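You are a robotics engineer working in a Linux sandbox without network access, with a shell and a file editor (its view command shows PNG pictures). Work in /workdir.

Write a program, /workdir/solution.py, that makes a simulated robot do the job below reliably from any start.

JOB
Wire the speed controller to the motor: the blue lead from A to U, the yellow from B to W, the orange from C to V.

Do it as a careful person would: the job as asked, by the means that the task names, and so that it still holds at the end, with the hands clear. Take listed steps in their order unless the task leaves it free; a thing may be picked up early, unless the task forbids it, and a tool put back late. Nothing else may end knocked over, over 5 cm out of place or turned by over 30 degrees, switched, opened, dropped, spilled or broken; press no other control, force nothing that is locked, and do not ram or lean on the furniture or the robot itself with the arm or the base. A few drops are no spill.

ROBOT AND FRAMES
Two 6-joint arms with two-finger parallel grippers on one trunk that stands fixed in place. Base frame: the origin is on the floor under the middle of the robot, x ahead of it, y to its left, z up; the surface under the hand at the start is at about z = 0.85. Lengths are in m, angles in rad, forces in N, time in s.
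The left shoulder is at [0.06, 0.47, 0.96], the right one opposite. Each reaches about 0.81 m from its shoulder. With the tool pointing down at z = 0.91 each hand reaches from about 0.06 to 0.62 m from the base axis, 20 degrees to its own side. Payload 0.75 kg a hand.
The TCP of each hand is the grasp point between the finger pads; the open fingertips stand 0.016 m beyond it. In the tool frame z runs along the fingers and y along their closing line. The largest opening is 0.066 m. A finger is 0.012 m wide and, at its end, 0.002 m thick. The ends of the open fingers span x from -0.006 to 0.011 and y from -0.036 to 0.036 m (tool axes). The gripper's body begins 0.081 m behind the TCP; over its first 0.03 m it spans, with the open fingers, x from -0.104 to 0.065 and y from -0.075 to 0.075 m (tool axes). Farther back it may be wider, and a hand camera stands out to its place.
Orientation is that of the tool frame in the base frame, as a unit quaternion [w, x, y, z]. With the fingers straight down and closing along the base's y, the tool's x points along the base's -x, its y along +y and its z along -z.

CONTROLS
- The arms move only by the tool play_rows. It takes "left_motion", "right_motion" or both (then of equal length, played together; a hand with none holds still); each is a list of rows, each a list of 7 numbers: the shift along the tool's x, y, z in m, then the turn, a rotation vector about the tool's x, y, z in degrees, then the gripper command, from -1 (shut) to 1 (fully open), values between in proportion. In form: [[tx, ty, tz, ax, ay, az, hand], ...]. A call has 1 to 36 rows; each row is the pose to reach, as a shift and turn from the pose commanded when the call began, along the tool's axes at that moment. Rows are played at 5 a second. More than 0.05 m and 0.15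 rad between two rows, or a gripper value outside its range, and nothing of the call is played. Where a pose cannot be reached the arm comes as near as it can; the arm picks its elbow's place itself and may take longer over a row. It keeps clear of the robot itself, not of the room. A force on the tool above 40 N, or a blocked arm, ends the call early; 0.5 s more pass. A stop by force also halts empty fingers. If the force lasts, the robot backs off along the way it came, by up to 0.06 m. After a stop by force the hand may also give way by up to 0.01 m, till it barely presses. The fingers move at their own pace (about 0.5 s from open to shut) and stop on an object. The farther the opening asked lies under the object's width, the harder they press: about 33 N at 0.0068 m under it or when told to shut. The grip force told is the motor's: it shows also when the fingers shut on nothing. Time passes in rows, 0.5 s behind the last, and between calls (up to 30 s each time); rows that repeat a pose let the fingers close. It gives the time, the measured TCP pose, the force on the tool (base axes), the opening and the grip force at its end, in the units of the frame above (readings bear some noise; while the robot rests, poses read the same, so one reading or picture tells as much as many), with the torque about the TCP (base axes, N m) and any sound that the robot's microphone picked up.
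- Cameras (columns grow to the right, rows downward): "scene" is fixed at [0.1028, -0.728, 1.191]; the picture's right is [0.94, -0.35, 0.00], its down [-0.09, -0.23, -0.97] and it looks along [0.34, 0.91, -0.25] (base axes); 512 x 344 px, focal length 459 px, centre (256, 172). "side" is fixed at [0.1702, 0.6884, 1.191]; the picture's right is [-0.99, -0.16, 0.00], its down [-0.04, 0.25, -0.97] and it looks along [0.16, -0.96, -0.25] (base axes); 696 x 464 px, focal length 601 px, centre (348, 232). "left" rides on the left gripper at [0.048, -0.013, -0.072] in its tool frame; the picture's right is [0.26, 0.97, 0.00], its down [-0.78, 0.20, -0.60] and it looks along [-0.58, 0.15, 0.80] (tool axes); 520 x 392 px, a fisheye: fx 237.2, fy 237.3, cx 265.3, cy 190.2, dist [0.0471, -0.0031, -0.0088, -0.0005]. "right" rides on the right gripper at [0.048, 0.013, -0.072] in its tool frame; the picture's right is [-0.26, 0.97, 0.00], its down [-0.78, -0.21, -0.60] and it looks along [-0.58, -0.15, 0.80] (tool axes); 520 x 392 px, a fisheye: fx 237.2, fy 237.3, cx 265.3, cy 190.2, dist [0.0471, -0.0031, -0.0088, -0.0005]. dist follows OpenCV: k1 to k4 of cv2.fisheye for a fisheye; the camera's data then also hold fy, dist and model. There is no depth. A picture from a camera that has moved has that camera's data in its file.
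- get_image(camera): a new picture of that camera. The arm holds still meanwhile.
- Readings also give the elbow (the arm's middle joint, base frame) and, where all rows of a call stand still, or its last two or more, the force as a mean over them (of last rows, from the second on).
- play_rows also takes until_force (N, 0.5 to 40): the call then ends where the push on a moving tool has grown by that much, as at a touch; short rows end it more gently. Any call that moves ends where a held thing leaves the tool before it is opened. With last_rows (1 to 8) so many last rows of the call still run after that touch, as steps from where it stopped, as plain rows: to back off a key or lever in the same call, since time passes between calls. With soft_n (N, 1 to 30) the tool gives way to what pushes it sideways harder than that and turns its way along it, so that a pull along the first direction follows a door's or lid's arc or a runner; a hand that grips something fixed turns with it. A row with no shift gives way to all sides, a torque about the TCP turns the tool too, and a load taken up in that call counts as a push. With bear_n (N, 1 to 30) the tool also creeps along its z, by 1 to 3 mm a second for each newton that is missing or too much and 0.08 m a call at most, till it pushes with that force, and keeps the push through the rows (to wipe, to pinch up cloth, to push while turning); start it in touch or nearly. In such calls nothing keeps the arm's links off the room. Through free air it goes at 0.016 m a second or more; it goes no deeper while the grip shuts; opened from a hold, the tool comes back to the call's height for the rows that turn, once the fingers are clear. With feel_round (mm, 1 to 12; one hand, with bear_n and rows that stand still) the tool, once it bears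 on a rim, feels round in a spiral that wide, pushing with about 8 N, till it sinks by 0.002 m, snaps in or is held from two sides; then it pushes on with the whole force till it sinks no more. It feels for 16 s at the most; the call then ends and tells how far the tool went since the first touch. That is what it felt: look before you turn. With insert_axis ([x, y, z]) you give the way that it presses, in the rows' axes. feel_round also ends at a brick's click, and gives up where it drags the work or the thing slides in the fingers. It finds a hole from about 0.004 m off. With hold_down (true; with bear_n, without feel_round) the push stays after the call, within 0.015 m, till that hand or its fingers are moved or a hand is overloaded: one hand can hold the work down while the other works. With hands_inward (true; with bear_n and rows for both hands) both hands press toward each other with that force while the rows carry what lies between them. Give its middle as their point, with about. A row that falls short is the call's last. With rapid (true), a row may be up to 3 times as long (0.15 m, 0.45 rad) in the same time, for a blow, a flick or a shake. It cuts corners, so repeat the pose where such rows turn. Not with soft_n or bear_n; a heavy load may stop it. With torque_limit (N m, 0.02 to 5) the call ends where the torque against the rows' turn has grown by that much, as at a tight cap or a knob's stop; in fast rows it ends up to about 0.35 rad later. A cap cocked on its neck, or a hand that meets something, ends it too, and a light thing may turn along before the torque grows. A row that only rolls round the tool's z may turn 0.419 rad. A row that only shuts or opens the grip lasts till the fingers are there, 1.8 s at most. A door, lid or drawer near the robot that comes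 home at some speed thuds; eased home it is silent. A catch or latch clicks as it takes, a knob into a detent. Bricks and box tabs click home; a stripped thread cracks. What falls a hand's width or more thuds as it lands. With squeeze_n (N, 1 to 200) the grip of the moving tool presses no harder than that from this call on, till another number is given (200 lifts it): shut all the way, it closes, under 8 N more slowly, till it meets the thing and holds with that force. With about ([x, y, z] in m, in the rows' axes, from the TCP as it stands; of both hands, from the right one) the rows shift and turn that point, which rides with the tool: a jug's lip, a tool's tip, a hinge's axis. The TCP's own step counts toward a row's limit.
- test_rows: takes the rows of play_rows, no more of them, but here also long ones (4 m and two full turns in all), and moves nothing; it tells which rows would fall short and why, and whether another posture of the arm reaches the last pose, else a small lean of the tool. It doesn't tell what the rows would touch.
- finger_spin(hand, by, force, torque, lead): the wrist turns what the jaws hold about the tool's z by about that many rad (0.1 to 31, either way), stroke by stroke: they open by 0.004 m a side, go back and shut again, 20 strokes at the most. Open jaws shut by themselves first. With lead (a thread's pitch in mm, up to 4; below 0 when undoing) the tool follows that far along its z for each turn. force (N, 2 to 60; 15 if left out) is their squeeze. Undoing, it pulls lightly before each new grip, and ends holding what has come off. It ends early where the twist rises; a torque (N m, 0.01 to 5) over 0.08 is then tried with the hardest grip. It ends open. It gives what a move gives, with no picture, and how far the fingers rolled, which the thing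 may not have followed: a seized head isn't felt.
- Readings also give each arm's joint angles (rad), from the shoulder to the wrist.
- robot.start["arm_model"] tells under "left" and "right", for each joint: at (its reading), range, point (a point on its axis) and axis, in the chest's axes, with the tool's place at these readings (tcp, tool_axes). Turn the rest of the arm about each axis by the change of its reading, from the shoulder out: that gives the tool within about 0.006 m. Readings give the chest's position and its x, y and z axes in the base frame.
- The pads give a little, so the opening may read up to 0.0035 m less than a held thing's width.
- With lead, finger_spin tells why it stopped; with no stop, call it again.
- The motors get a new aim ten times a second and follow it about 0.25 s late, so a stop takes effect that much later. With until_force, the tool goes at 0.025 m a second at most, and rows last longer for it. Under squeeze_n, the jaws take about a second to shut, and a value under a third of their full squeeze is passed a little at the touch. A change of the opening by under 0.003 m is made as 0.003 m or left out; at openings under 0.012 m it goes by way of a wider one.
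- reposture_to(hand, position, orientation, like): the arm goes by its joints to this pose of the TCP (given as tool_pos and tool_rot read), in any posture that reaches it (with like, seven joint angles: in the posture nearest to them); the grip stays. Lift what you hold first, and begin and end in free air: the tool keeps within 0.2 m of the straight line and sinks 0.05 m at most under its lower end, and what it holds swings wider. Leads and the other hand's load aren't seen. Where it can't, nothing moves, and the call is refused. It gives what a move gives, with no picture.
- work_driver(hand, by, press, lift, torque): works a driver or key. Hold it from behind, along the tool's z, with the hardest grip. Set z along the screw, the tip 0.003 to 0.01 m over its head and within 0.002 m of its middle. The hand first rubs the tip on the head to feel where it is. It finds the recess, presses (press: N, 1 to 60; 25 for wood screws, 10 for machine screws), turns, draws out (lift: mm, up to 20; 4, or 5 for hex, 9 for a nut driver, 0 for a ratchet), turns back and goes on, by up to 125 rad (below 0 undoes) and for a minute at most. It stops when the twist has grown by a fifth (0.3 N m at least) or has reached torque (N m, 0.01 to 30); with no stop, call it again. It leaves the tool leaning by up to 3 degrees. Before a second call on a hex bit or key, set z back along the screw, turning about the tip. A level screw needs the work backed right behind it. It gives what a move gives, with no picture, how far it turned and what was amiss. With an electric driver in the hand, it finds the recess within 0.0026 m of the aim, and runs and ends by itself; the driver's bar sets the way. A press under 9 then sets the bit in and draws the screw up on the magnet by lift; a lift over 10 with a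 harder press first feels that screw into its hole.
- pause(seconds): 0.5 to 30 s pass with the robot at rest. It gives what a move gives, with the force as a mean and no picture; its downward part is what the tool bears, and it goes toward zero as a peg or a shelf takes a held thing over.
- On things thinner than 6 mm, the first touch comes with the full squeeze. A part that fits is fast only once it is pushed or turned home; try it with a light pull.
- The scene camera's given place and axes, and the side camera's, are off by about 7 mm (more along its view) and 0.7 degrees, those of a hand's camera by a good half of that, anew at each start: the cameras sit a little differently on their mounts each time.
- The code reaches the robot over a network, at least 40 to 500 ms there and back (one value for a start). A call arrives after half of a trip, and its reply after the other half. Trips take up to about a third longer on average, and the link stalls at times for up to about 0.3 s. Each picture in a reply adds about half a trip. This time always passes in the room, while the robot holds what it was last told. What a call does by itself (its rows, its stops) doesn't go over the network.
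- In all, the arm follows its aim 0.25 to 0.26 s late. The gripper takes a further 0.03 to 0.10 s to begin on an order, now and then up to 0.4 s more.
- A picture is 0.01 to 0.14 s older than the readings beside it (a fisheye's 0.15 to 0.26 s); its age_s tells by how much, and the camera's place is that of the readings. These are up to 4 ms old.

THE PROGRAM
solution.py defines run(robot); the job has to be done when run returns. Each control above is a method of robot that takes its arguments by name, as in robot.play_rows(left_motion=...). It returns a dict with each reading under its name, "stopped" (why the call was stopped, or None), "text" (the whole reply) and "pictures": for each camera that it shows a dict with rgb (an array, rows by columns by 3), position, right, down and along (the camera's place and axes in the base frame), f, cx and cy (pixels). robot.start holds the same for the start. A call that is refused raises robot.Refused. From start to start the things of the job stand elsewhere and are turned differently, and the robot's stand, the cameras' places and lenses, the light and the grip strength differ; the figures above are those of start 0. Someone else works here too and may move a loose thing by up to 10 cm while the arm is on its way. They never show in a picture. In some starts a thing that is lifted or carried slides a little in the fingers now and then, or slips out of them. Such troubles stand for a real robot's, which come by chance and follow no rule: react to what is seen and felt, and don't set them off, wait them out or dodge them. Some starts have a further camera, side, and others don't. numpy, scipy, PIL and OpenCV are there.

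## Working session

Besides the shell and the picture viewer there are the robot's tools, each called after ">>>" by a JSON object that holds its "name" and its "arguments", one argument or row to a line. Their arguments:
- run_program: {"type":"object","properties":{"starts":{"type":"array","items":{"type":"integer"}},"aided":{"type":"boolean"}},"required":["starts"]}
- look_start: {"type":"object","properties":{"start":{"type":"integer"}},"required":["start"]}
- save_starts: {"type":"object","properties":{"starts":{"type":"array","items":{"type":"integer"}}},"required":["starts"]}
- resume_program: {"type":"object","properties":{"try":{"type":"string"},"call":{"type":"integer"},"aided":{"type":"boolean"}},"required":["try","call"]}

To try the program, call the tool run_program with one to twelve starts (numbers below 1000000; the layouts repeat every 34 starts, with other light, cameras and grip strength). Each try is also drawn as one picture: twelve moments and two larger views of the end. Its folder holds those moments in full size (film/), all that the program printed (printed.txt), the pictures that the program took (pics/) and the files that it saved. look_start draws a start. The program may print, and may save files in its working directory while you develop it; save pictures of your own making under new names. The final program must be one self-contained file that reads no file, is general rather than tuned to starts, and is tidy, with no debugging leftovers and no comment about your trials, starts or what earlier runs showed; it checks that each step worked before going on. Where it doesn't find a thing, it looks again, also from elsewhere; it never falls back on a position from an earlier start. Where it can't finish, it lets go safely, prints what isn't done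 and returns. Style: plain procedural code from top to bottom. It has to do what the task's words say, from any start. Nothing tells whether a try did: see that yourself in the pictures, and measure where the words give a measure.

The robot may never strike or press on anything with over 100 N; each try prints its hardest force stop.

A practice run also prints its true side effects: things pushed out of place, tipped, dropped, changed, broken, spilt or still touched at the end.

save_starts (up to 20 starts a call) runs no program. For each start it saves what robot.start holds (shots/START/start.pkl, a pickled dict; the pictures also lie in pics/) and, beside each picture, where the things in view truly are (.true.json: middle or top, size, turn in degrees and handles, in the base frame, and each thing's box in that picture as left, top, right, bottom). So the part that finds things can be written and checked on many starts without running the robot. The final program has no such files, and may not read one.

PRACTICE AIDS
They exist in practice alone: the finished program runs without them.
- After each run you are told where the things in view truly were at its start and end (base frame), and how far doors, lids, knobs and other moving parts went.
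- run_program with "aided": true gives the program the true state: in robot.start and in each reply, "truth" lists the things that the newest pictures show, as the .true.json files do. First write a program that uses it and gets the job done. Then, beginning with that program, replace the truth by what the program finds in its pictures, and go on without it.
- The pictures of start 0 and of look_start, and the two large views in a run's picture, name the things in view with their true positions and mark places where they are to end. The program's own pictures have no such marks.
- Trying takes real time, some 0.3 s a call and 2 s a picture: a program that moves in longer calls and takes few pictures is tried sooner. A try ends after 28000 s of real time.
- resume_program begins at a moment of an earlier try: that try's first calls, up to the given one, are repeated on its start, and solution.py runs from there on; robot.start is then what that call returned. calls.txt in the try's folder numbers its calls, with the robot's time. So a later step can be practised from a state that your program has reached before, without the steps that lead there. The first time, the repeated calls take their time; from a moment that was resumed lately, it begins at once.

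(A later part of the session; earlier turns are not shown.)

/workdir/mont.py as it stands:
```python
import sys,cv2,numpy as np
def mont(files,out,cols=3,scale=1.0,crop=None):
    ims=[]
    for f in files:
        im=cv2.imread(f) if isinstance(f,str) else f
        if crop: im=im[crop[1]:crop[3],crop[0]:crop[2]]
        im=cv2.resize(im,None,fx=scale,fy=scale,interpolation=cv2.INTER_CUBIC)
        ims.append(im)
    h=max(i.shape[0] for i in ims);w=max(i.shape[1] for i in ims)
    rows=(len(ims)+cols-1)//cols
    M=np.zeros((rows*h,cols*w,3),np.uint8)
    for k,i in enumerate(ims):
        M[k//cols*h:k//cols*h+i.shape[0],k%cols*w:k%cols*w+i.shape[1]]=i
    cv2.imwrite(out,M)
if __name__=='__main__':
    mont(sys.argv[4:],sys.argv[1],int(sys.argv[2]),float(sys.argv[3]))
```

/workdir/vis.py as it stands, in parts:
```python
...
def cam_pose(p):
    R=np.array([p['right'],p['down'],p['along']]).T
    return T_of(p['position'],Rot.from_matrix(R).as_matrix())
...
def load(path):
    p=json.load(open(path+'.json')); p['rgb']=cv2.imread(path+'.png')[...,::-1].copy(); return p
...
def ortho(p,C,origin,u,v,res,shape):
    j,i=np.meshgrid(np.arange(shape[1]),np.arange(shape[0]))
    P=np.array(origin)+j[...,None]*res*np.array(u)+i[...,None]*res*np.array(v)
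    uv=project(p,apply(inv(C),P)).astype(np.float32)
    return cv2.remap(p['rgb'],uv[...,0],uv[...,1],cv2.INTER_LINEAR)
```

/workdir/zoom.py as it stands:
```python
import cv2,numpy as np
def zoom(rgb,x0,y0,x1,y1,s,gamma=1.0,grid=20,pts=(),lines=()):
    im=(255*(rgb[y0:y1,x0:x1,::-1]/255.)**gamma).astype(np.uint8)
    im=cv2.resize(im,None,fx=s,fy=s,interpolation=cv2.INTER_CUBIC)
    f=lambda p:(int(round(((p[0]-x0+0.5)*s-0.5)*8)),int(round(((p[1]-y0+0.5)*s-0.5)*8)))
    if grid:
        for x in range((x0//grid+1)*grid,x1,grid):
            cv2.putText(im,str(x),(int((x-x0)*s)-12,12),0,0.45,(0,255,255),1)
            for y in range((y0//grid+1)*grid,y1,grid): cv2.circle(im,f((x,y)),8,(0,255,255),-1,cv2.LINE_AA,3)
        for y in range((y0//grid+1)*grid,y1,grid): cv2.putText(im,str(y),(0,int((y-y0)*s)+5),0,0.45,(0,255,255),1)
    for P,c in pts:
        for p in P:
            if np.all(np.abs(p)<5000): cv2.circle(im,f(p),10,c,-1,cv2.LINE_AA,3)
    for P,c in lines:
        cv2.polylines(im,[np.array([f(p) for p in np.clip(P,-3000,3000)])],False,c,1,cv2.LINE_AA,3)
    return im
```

View /workdir/v/a.png

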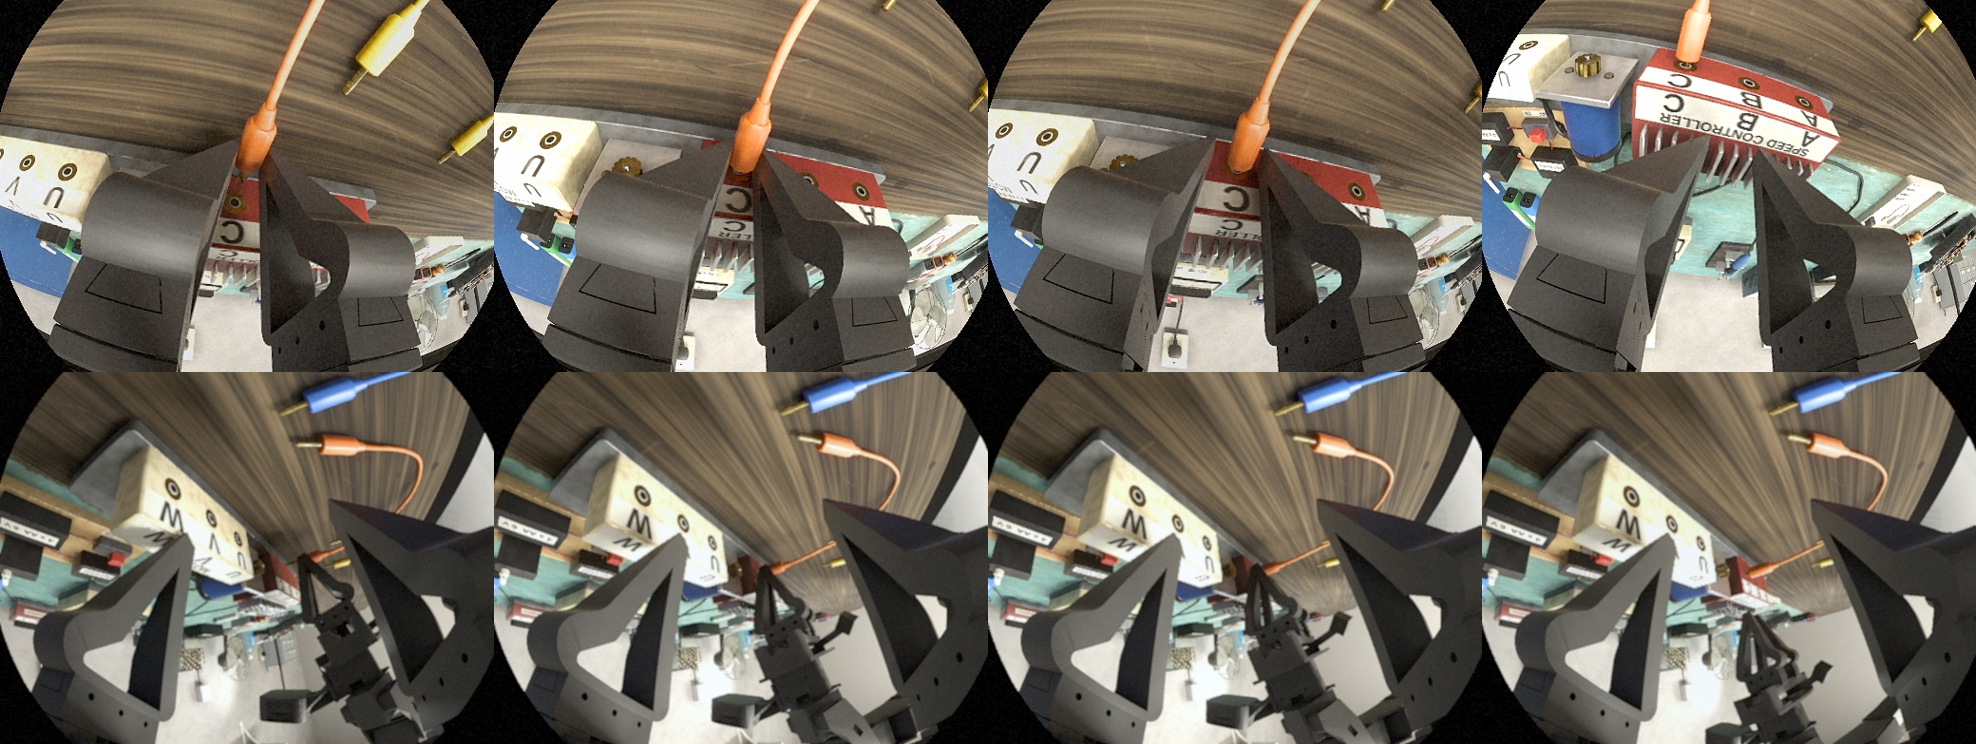

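```bash
cd /workdir && cut -c1-700 runs/007_start0/printed.txt | sed -n '41,54p'; cat runs/007_start0/calls.txt | tail -14 | cut -c1-250; python3 - <<'E'
import cv2,glob
from zoom import zoom
from mont import mont
a=cv2.imread('runs/007_start0/pics/040_left.png')[...,::-1]
b=cv2.imread('runs/007_start0/pics/000_side.png')[...,::-1]
c=cv2.imread('runs/007_start0/pics/000_scene.png')[...,::-1]
mont([zoom(a,0,0,400,200,2.5,0.7,0),zoom(b,60,250,310,430,4,0.6,0),zoom(c,250,190,500,330,4,0.6,0)],'v/a.png',2)
E
```

```text
right_gripper_force: 0.2
right_joint angles: [0.616, 0.335, 0.0, 1.672, 0.497, 0.833, -1.066]
right_elbow: [0.186, -0.3801, 1.2239]
left joints allow a turn about the tool's z of: [3.84, -2.094]
the left tool went since the first touch: [0.0334, -0.0053, -0.0008]
chest position: [-0.0005, 0.0001, 0.9601]
chest axes: [[1.0, 0.0, 0.0005], [0.0, 1.0, -0.0001], [-0.0005, 0.0001, 1.0]]
feel left 33.0 [0.465, 0.031, 0.8931] m-c [40.  -3.  -9.9] [ 2.1  3.3 -1.6] [-17.2, 5.6, 2.6] 0.0109 None
{'name': 'orange plug', 'centre': [0.462, 0.029, 0.882], 'size': [0.012, 0.012, 0.049], 'yaw': -91.0, 'tilt': 91, 'foot_top_z': [0.875, 0.888]} {'name': 'motor test stand', 'centre': [0.507, -0.022, 0.883], 'size': [0.31, 0.066, 0.067], 'yaw': -91.0, 'tilt': 0, 'foot_top_z': [0.85, 0.917]}
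open left 34.5 [0.4658, 0.0297, 0.8938] m-c [40.8 -4.3 -9.2] [ 1.9  2.8 -1.3] [-15.1, 3.6, 0.2] 0.0223 None
{'name': 'orange plug', 'centre': [0.462, 0.029, 0.882], 'size': [0.012, 0.012, 0.049], 'yaw': -91.0, 'tilt': 91, 'foot_top_z': [0.875, 0.888]} {'name': 'motor test stand', 'centre': [0.507, -0.022, 0.883], 'size': [0.31, 0.066, 0.067], 'yaw': -91.0, 'tilt': 0, 'foot_top_z': [0.85, 0.917]}
up left 36.2 [0.4892, 0.0609, 0.9388] m-c [64.2 26.9 35.8] [3.5 2.2 2.3] [-0.6, 0.0, -2.4] 0.0226 None
{'name': 'orange plug', 'centre': [0.463, 0.029, 0.882], 'size': [0.012, 0.012, 0.049], 'yaw': -91.0, 'tilt': 91, 'foot_top_z': [0.875, 0.888]} {'name': 'motor test stand', 'centre': [0.508, -0.022, 0.883], 'size': [0.31, 0.066, 0.067], 'yaw': -91.0, 'tilt': 0, 'foot_top_z': [0.85, 0.917]}
............................................................................................................................................................................................................................................................................................................................................................................................................................................................................................................................................................................................................................................................................................................................
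24 18.4 s get_image
25 19.5 s play_rows
26 19.6 s get_image
27 20.6 s play_rows
28 20.7 s get_image
29 33.0 s play_rows
30 33.1 s get_image
31 33.2 s get_image
32 34.5 s play_rows
33 34.6 s get_image
34 34.8 s get_image
35 36.2 s play_rows
36 36.3 s get_image
37 36.5 s get_image
```

View /workdir/v/a.png

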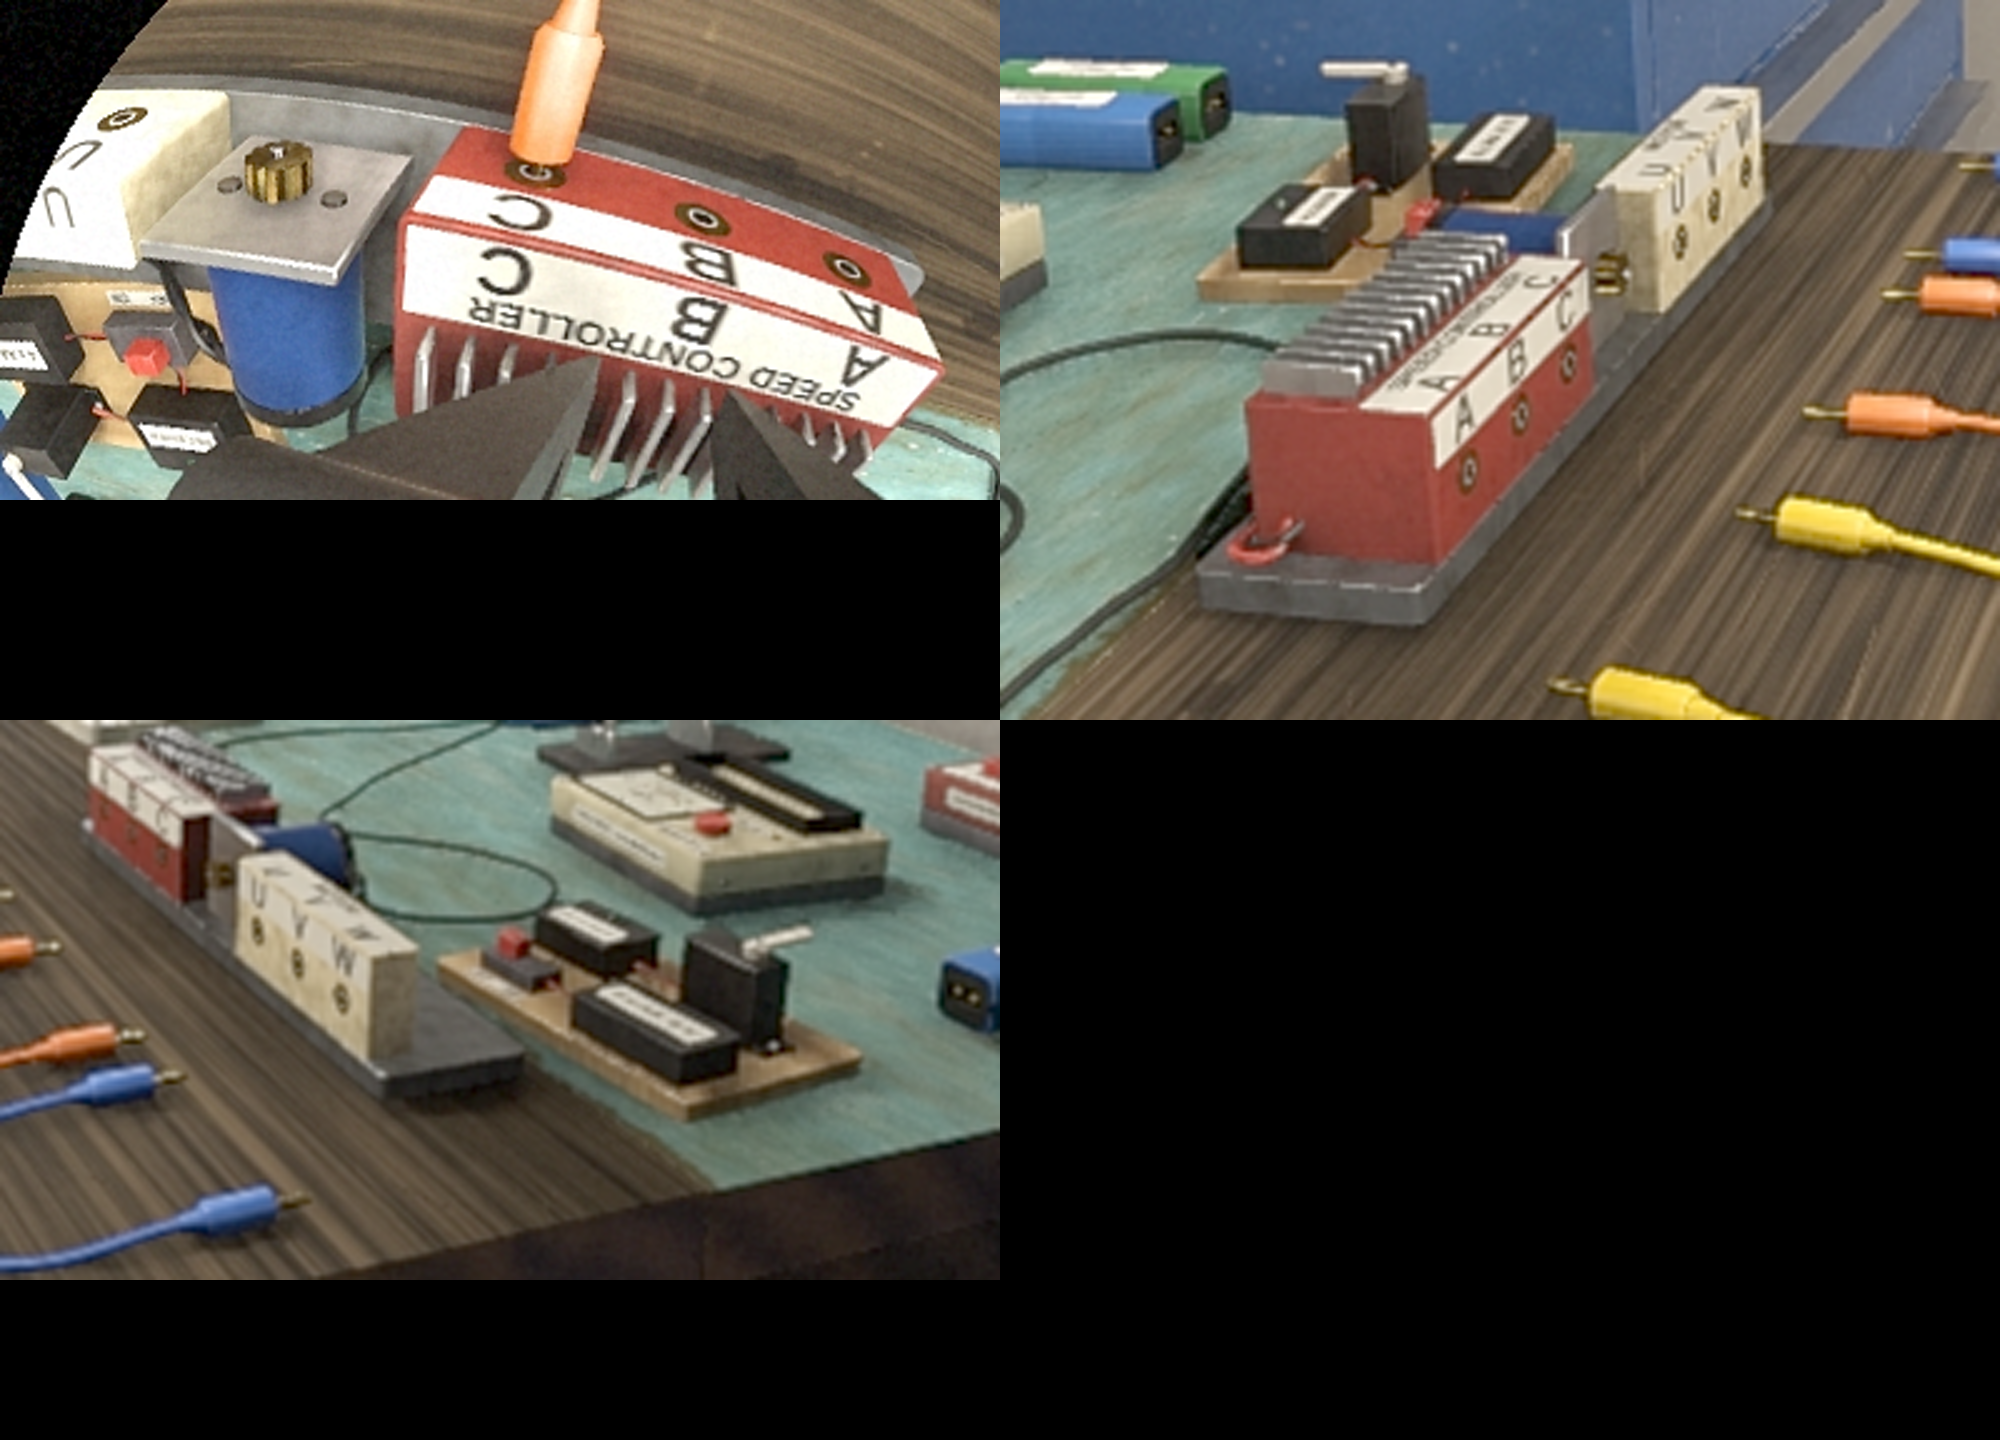

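```bash
cd /workdir && cat > lay.py <<'E'
import json,glob,pickle,numpy as np
L={}
for s in range(34):
    T={}
    for f in glob.glob(f'shots/{s}/pics/*.true.json'):
        for t in json.load(open(f))['things']:
            T[(t['name'],tuple(t['centre']))]=t
    L[s]=list(T.values())
pickle.dump(L,open('lay.pkl','wb'))
for s in L:
    st=[t for t in L[s] if t['name']=='motor test stand'][0]; c=np.array(st['centre'])-[0.032,0,0]
    o=f"{s:2d} face {c[0]:.3f} {c[1]:+.3f} |"
    for col in ['blue','orange','yellow']:
        P=sorted([t for t in L[s] if t['name']==col+' plug'],key=lambda t:t['centre'][1])
        o+=' '+col[0]+' '+' '.join(f"({(t['centre'][0]-c[0])*1000:4.0f},{(t['centre'][1]-c[1])*1000:4.0f})" for t in P)+f" {P[0]['yaw']+90:3.0f}"
    b=[t for t in L[s] if t['name']=='servo test board']
    if b: o+=f" | board ({(b[0]['centre'][0]-c[0])*1000:4.0f},{(b[0]['centre'][1]-c[1])*1000:4.0f}) {b[0]['yaw']+90:.0f}"
    print(o)
print(b)
E
python3 lay.py
```

```text
 0 face 0.455 -0.015 | b ( -86,-211) ( -88,-115)   1 o ( -89, -78) ( -89,  18)   0 y ( -89,  90) ( -70, 184) -11 | board ( 140,-125) 6
 1 face 0.455 +0.085 | b (-106,-192) (-120, -97)   8 o ( -72, -32) (-108,  57)  22 y ( -82, 123) ( -26, 201) -36 | board ( 140,-125) 6
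 2 face 0.497 +0.078 | b ( -53,-178) ( -58, -82)   3 o ( -81, -31) ( -90,  64)   5 y ( -60, 111) ( -89, 203)  17 | board ( 148,-118) 6
 3 face 0.446 +0.019 | b ( -50,-227) ( -45,-131)  -3 o ( -66, -81) (-117,   1)  32 y ( -60,  87) ( -82, 181)  13 | board ( 149,-159) 6
 4 face 0.496 -0.034 | b (-116,-175) (-100, -80)  -9 o ( -77, -47) ( -70,  49)  -4 y (-105, 102) (-117, 197)   7 | board ( 149,-106) 6
 5 face 0.501 +0.055 | b (-136,-173) (-138, -77)   1 o ( -66, -28) ( -97,  63)  19 y (  58, 200) (  18, 287)  25 | board ( 144, -95) 6
 6 face 0.400 -0.072 | b ( -53,-209) ( -55,-113)   1 o ( -81, -39) ( -81,  57)   0 y ( -97, 123) ( -92, 219)  -3 | board ( 145,-118) 6
 7 face 0.405 +0.035 | b ( -62,-202) ( -58,-106)  -2 o ( -86, -70) ( -86,  26)   0 y (-116, 114) ( -59, 191) -37 | board ( 140,-125) 6
 8 face 0.445 +0.008 | b ( -87,-170) ( -56, -79) -19 o ( -55,  70) ( -65, 166)   6 y (  14, 208) (  30, 302)  -9 | board ( 150, -98) 6
 9 face 0.446 +0.034 | b ( -55,-185) ( -67, -89)   7 o ( -77, -44) ( -51,  48) -16 y ( -86, 111) ( -52, 201) -21 | board ( 149,-124) 6
10 face 0.405 -0.015 | b ( -64,-218) ( -54,-122)  -6 o ( -53,  -5) ( -85,  86)  19 y ( -83, 136) ( -50, 226) -20 | board ( 140,-125) 6
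11 face 0.400 +0.008 | b (-121,-181) (-128, -85)   5 o ( -85, -42) ( -52,  48) -20 y ( -57, 135) ( -74, 230)  10 | board ( 145, -98) 6
12 face 0.505 +0.085 | b ( -80,-191) ( -92, -96)   7 o ( -58, -58) ( -84,  34)  16 y (-141, 100) (-126, 195)  -9 | board ( 140,-125) 6
13 face 0.399 -0.003 | b ( -79,-212) ( -99,-118)  12 o (-100, -48) ( -57,  38) -27 y ( -70, 116) ( -38, 206) -19 | board ( 146,-137) 6
14 face 0.505 -0.065 | b (  -6,-206) ( -48,-119)  26 o ( -79, -61) ( -99,  33)  12 y ( -55, 152) ( -29, 245) -16 | board ( 140,-125) 6
15 face 0.452 +0.130 | b ( -82,-199) ( -66,-105)  -9 o ( -59, -12) ( -62,  84)   1 y ( -80,  18) ( -88, 114)   3 | board ( 143,-120) 6
16 face 0.502 +0.092 | b ( -67,-201) ( -71,-105)   2 o ( -45,  34) ( -52, 130)   4 y ( -79, -11) (-114,  79)  21 | board ( 143,-132) 6
17 face 0.454 -0.020 | b ( -92,-209) ( -75,-115) -10 o (-102, -25) ( -78,  68) -14 y ( -59, 108) ( -54, 204)  -3 | board ( 141,-120) 6
18 face 0.457 +0.104 | b (-112,-219) ( -64,-136) -30 o (-111, -54) ( -65,  29) -29 y (-103, 112) ( -66, 200) -23 | board ( 138,-144) 6
19 face 0.449 +0.093 | b ( -53,-205) ( -47,-109)  -3 o ( -72, -70) ( -73,  26)   1 y ( -47,  93) ( -54, 189)   4 | board ( 146,-133) 6
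20 face 0.402 -0.047 | b ( -79,-185) ( -88, -89)   5 o ( -60, -47) ( -75,  48)   9 y ( -72, 128) ( -99, 220)  16 | board ( 143, -93) 6
21 face 0.456 -0.008 | b (-142,-218) (-138,-122)  -2 o ( -61, -86) ( -70,  10)   6 y ( -79, 138) ( -73, 234)  -3 | board ( 139,-132) 6
22 face 0.406 +0.074 | b ( -82,-225) ( -86,-129)   2 o ( -63,   0) ( -71,  96)   4 y ( -93, -31) ( -94,  61)  -1 | board ( 139,-164) 6
23 face 0.405 +0.035 | b (-123,-209) (-154,-118)  19 o (-111, -59) ( -61,  23) -31 y ( -53,  92) ( -30, 186) -14 | board ( 140,-125) 6
24 face 0.398 +0.041 | b ( -52,-223) ( -67,-128)   9 o ( -56, -68) ( -90,  22)  21 y ( -65, 149) ( -30, 238) -22 | board ( 147,-131) 6
25 face 0.503 +0.048 | b (-118,-165) ( -64, -85) -34 o ( -66, -28) ( -96,  62)  20 y ( -79, 141) (-111, 231)  20 | board ( 142, -88) 6
26 face 0.455 +0.035 | b (-106,-186) (-121, -91)   9 o ( -52, -56) ( -77,  37)  15 y ( -67, 131) (-117, 214)  31 | board ( 140,-125) 6
27 face 0.407 +0.052 | b ( -57,-222) ( -71,-127)   8 o ( -50, -90) ( -63,   5)   8 y (-118, 100) ( -99, 194) -11 | board ( 138,-142) 6
28 face 0.393 -0.023 | b (-137,-179) (-146, -83)   5 o ( -45, -29) ( -41,  67)  -2 y ( -55, 138) ( -84, 229)  18 | board ( 152,-117) 6
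29 face 0.500 +0.064 | b ( -64,-173) ( -53, -78)  -6 o ( -61, -36) ( -61,  60)   0 y ( -27, 192) (  25, 273) -32 | board ( 145,-104) 6
30 face 0.450 +0.094 | b (-124,-201) (-108,-106)  -9 o ( -71, -68) ( -51,  26) -12 y ( -79, 114) ( -93, 209)   8 | board ( 145,-134) 6
31 face 0.405 +0.035 | b ( -84,-212) ( -74,-116)  -6 o ( -61, -48) ( -85,  45)  15 y ( -47, 112) ( -73, 205)  15 | board ( 140,-125) 6
32 face 0.455 +0.035 | b ( -97,-201) ( -77,-107) -12 o ( -50, -31) ( -46,  65)  -2 y ( -87, 150) ( -81, 246)  -4 | board ( 140,-125) 6
33 face 0.447 +0.011 | b ( -52,-240) ( -45,-144)  -4 o (-120, -68) ( -70,  14) -31 y ( -79, 111) ( -81, 207)   2 | board ( 148,-151) 6
[{'name': 'servo test board', 'centre': [0.595, -0.14, 0.872], 'size': [0.15, 0.095, 0.045], 'yaw': -84.0, 'tilt': 0, 'foot_top_z': [0.85, 0.895]}]
```

```bash
cd /workdir && python3 - <<'E'
import pickle,cv2,numpy as np
from vis import *
from mont import mont
L=pickle.load(open('lay.pkl','rb'))
ims=[]
for s in [15,16,22,8,5,28]:
    d=pickle.load(open(f'shots/{s}/start.pkl','rb')); c=np.array([t for t in L[s] if t['name']=='motor test stand'][0]['centre'])
    p=d['pictures']['left']
    o=ortho(p,cam_pose(p),[c[0]+0.12,c[1]+0.5,0.853],[0,-1,0],[-1,0,0],0.00125,(380,660))
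    ims.append((255*(o[...,::-1]/255.)**0.7).astype('uint8'))
mont(ims,'v/a.png',3)
E
```

```text
(no output)
```

View /workdir/v/a.png

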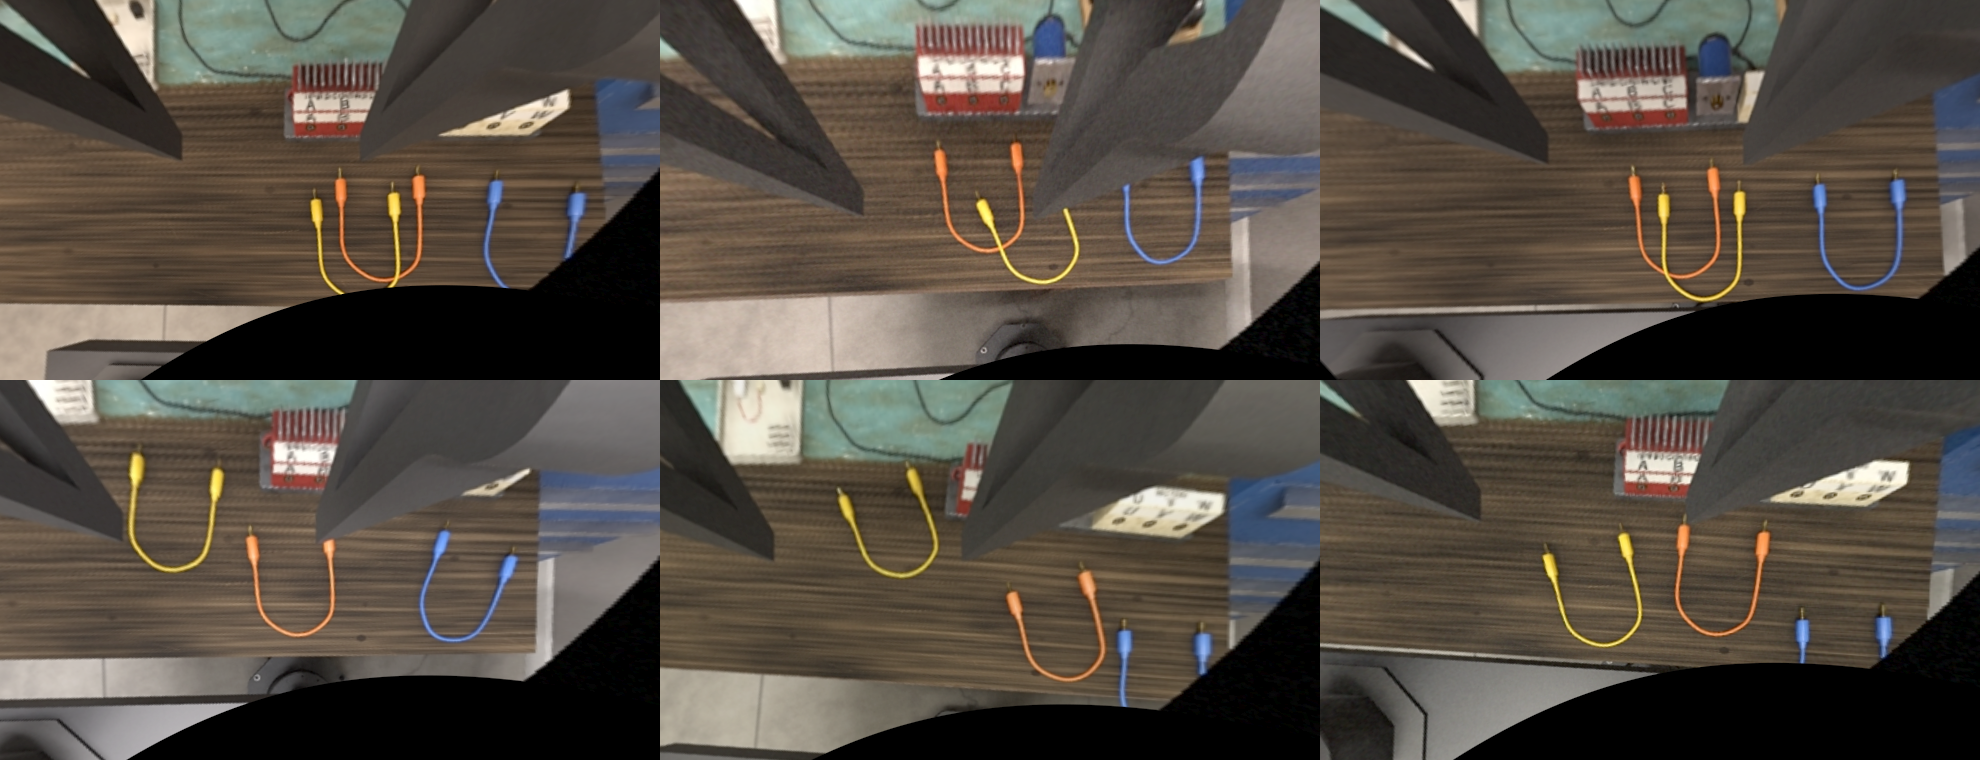

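```bash
mkdir -p /workdir/src && cd /workdir/src && cat > a_geometry.py <<'E'
import cv2
import numpy as np
from scipy.ndimage import map_coordinates
from scipy.spatial.transform import Rotation

BENCH = 0.85
X, Y, Z = np.eye(3)


# ------------------------------------------------------------------ geometry

def frame(position=(0, 0, 0), rotation=np.eye(3)):
    T = np.eye(4)
    T[:3, :3], T[:3, 3] = rotation, position
    return T


def turn(vector):
    return cv2.Rodrigues(np.array(vector, float))[0]


def turn_vector(R):
    return Rotation.from_matrix(R).as_rotvec()


def inverse(T):
    return frame(-T[:3, :3].T @ T[:3, 3], T[:3, :3].T)


def carry(T, points):
    return np.asarray(points, float) @ T[:3, :3].T + T[:3, 3]


def nudged(T, x):
    """T shifted by x[:3] and turned by x[3:], both along its own axes."""
    return T @ frame(x[:3], turn(x[3:]))


def shifted(T, shift):
    return frame(T[:3, 3] + shift, T[:3, :3])


def offset(T, goal):
    """The nudge that takes T to goal."""
    D = inverse(T) @ goal
    return np.r_[D[:3, 3], turn_vector(D[:3, :3])]


def heading(T):
    return np.arctan2(T[1, 0], T[0, 0])


def unit(v):
    v = np.asarray(v, float)
    return v / (np.linalg.norm(v, axis=-1, keepdims=True) + 1e-12)


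def between(a, b, count, start=0.0, stop=1.0):
    return np.asarray(a) + np.linspace(start, stop, count)[:, None] * np.subtract(b, a)


def slopes(function, x):
    here = function(x)
    return np.stack([(function(x + 1e-5 * e) - here) / 1e-5 for e in np.eye(len(x))], 1)


def least_squares(residuals, x, prior, scale, rounds=3):
    """Robust Gauss-Newton under a zero-mean prior covariance; gives x and its covariance."""
    information = np.linalg.inv(prior)
    for _ in range(rounds):
        r, J = residuals(x), slopes(residuals, x)
        weight = (1 + (r / scale) ** 2) ** -1.5
        H = J.T @ (J * weight[:, None]) + information
        x = x - np.linalg.solve(H, J.T @ (weight * r) + information @ x)
    return x, np.linalg.inv(H)


def variances(*spreads):
    return np.diag(np.square(np.hstack(spreads)))


E
cd /workdir && python3 - <<'E'
import pickle,cv2,numpy as np
from zoom import zoom
from mont import mont
LOG,st,P=pickle.load(open('runs/007_start0/log.pkl','rb'))
for i,e in enumerate(P): print(i,e['cam'],e['tag'],e['p'].get('age_s'),[ (t['centre'],t['yaw'],t['tilt']) for t in e['truth'] if t['name']=='orange plug'][:2])
mont([zoom(P[i]['p']['rgb'],200,70,340,230,4.5,0.7,0) for i in [2,3,4,10,12,14]],'v/a.png',3)
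E
```

```text
0 left  0.182 [([0.366, 0.003, 0.856], -90.0, 90), ([0.366, -0.093, 0.856], -90.0, 90)]
1 left  0.157 [([0.366, 0.003, 0.856], -90.0, 90), ([0.366, -0.093, 0.856], -90.0, 90)]
2 left above 0.158 [([0.366, 0.003, 0.856], -90.0, 90), ([0.366, -0.093, 0.856], -90.0, 90)]
3 left down 0.171 [([0.366, 0.003, 0.856], -90.0, 90), ([0.366, -0.093, 0.856], -90.0, 90)]
4 left shut 0.171 [([0.365, -0.004, 0.856], -92.0, 90), ([0.366, -0.093, 0.856], -90.0, 90)]
5 left lift 0.17 [([0.362, 0.004, 0.878], -91.0, 89), ([0.366, -0.093, 0.856], -90.0, 90)]
6 left servo 0.178 [([0.397, 0.039, 0.86], -91.0, 89), ([0.367, -0.093, 0.856], -109.0, 90)]
7 left servo 0.155 [([0.422, 0.034, 0.891], -91.0, 89), ([0.367, -0.094, 0.856], -118.0, 90)]
8 left servo 0.187 [([0.422, 0.032, 0.883], -91.0, 89), ([0.367, -0.093, 0.856], -118.0, 90)]
9 left servo 0.185 [([0.419, 0.035, 0.871], -91.0, 89), ([0.368, -0.093, 0.856], -118.0, 90)]
10 left servo 0.184 [([0.42, 0.036, 0.875], -91.0, 89), ([0.368, -0.093, 0.856], -118.0, 90)]
11 right obs 0.216 [([0.421, 0.035, 0.879], -91.0, 89), ([0.368, -0.093, 0.856], -118.0, 90)]
12 left in 0.167 [([0.462, 0.029, 0.882], -91.0, 91), ([0.368, -0.093, 0.856], -130.0, 90)]
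13 right obs 0.217 [([0.462, 0.029, 0.882], -91.0, 91), ([0.368, -0.093, 0.856], -130.0, 90)]
14 left in 0.16 [([0.462, 0.029, 0.882], -91.0, 91), ([0.368, -0.093, 0.856], -130.0, 90)]
15 right obs 0.221 [([0.462, 0.029, 0.882], -91.0, 91), ([0.368, -0.093, 0.856], -130.0, 90)]
16 left in 0.178 [([0.463, 0.029, 0.882], -91.0, 91), ([0.368, -0.093, 0.856], -131.0, 90)]
17 right obs 0.195 [([0.463, 0.029, 0.882], -91.0, 91), ([0.368, -0.093, 0.856], -131.0, 90)]
```

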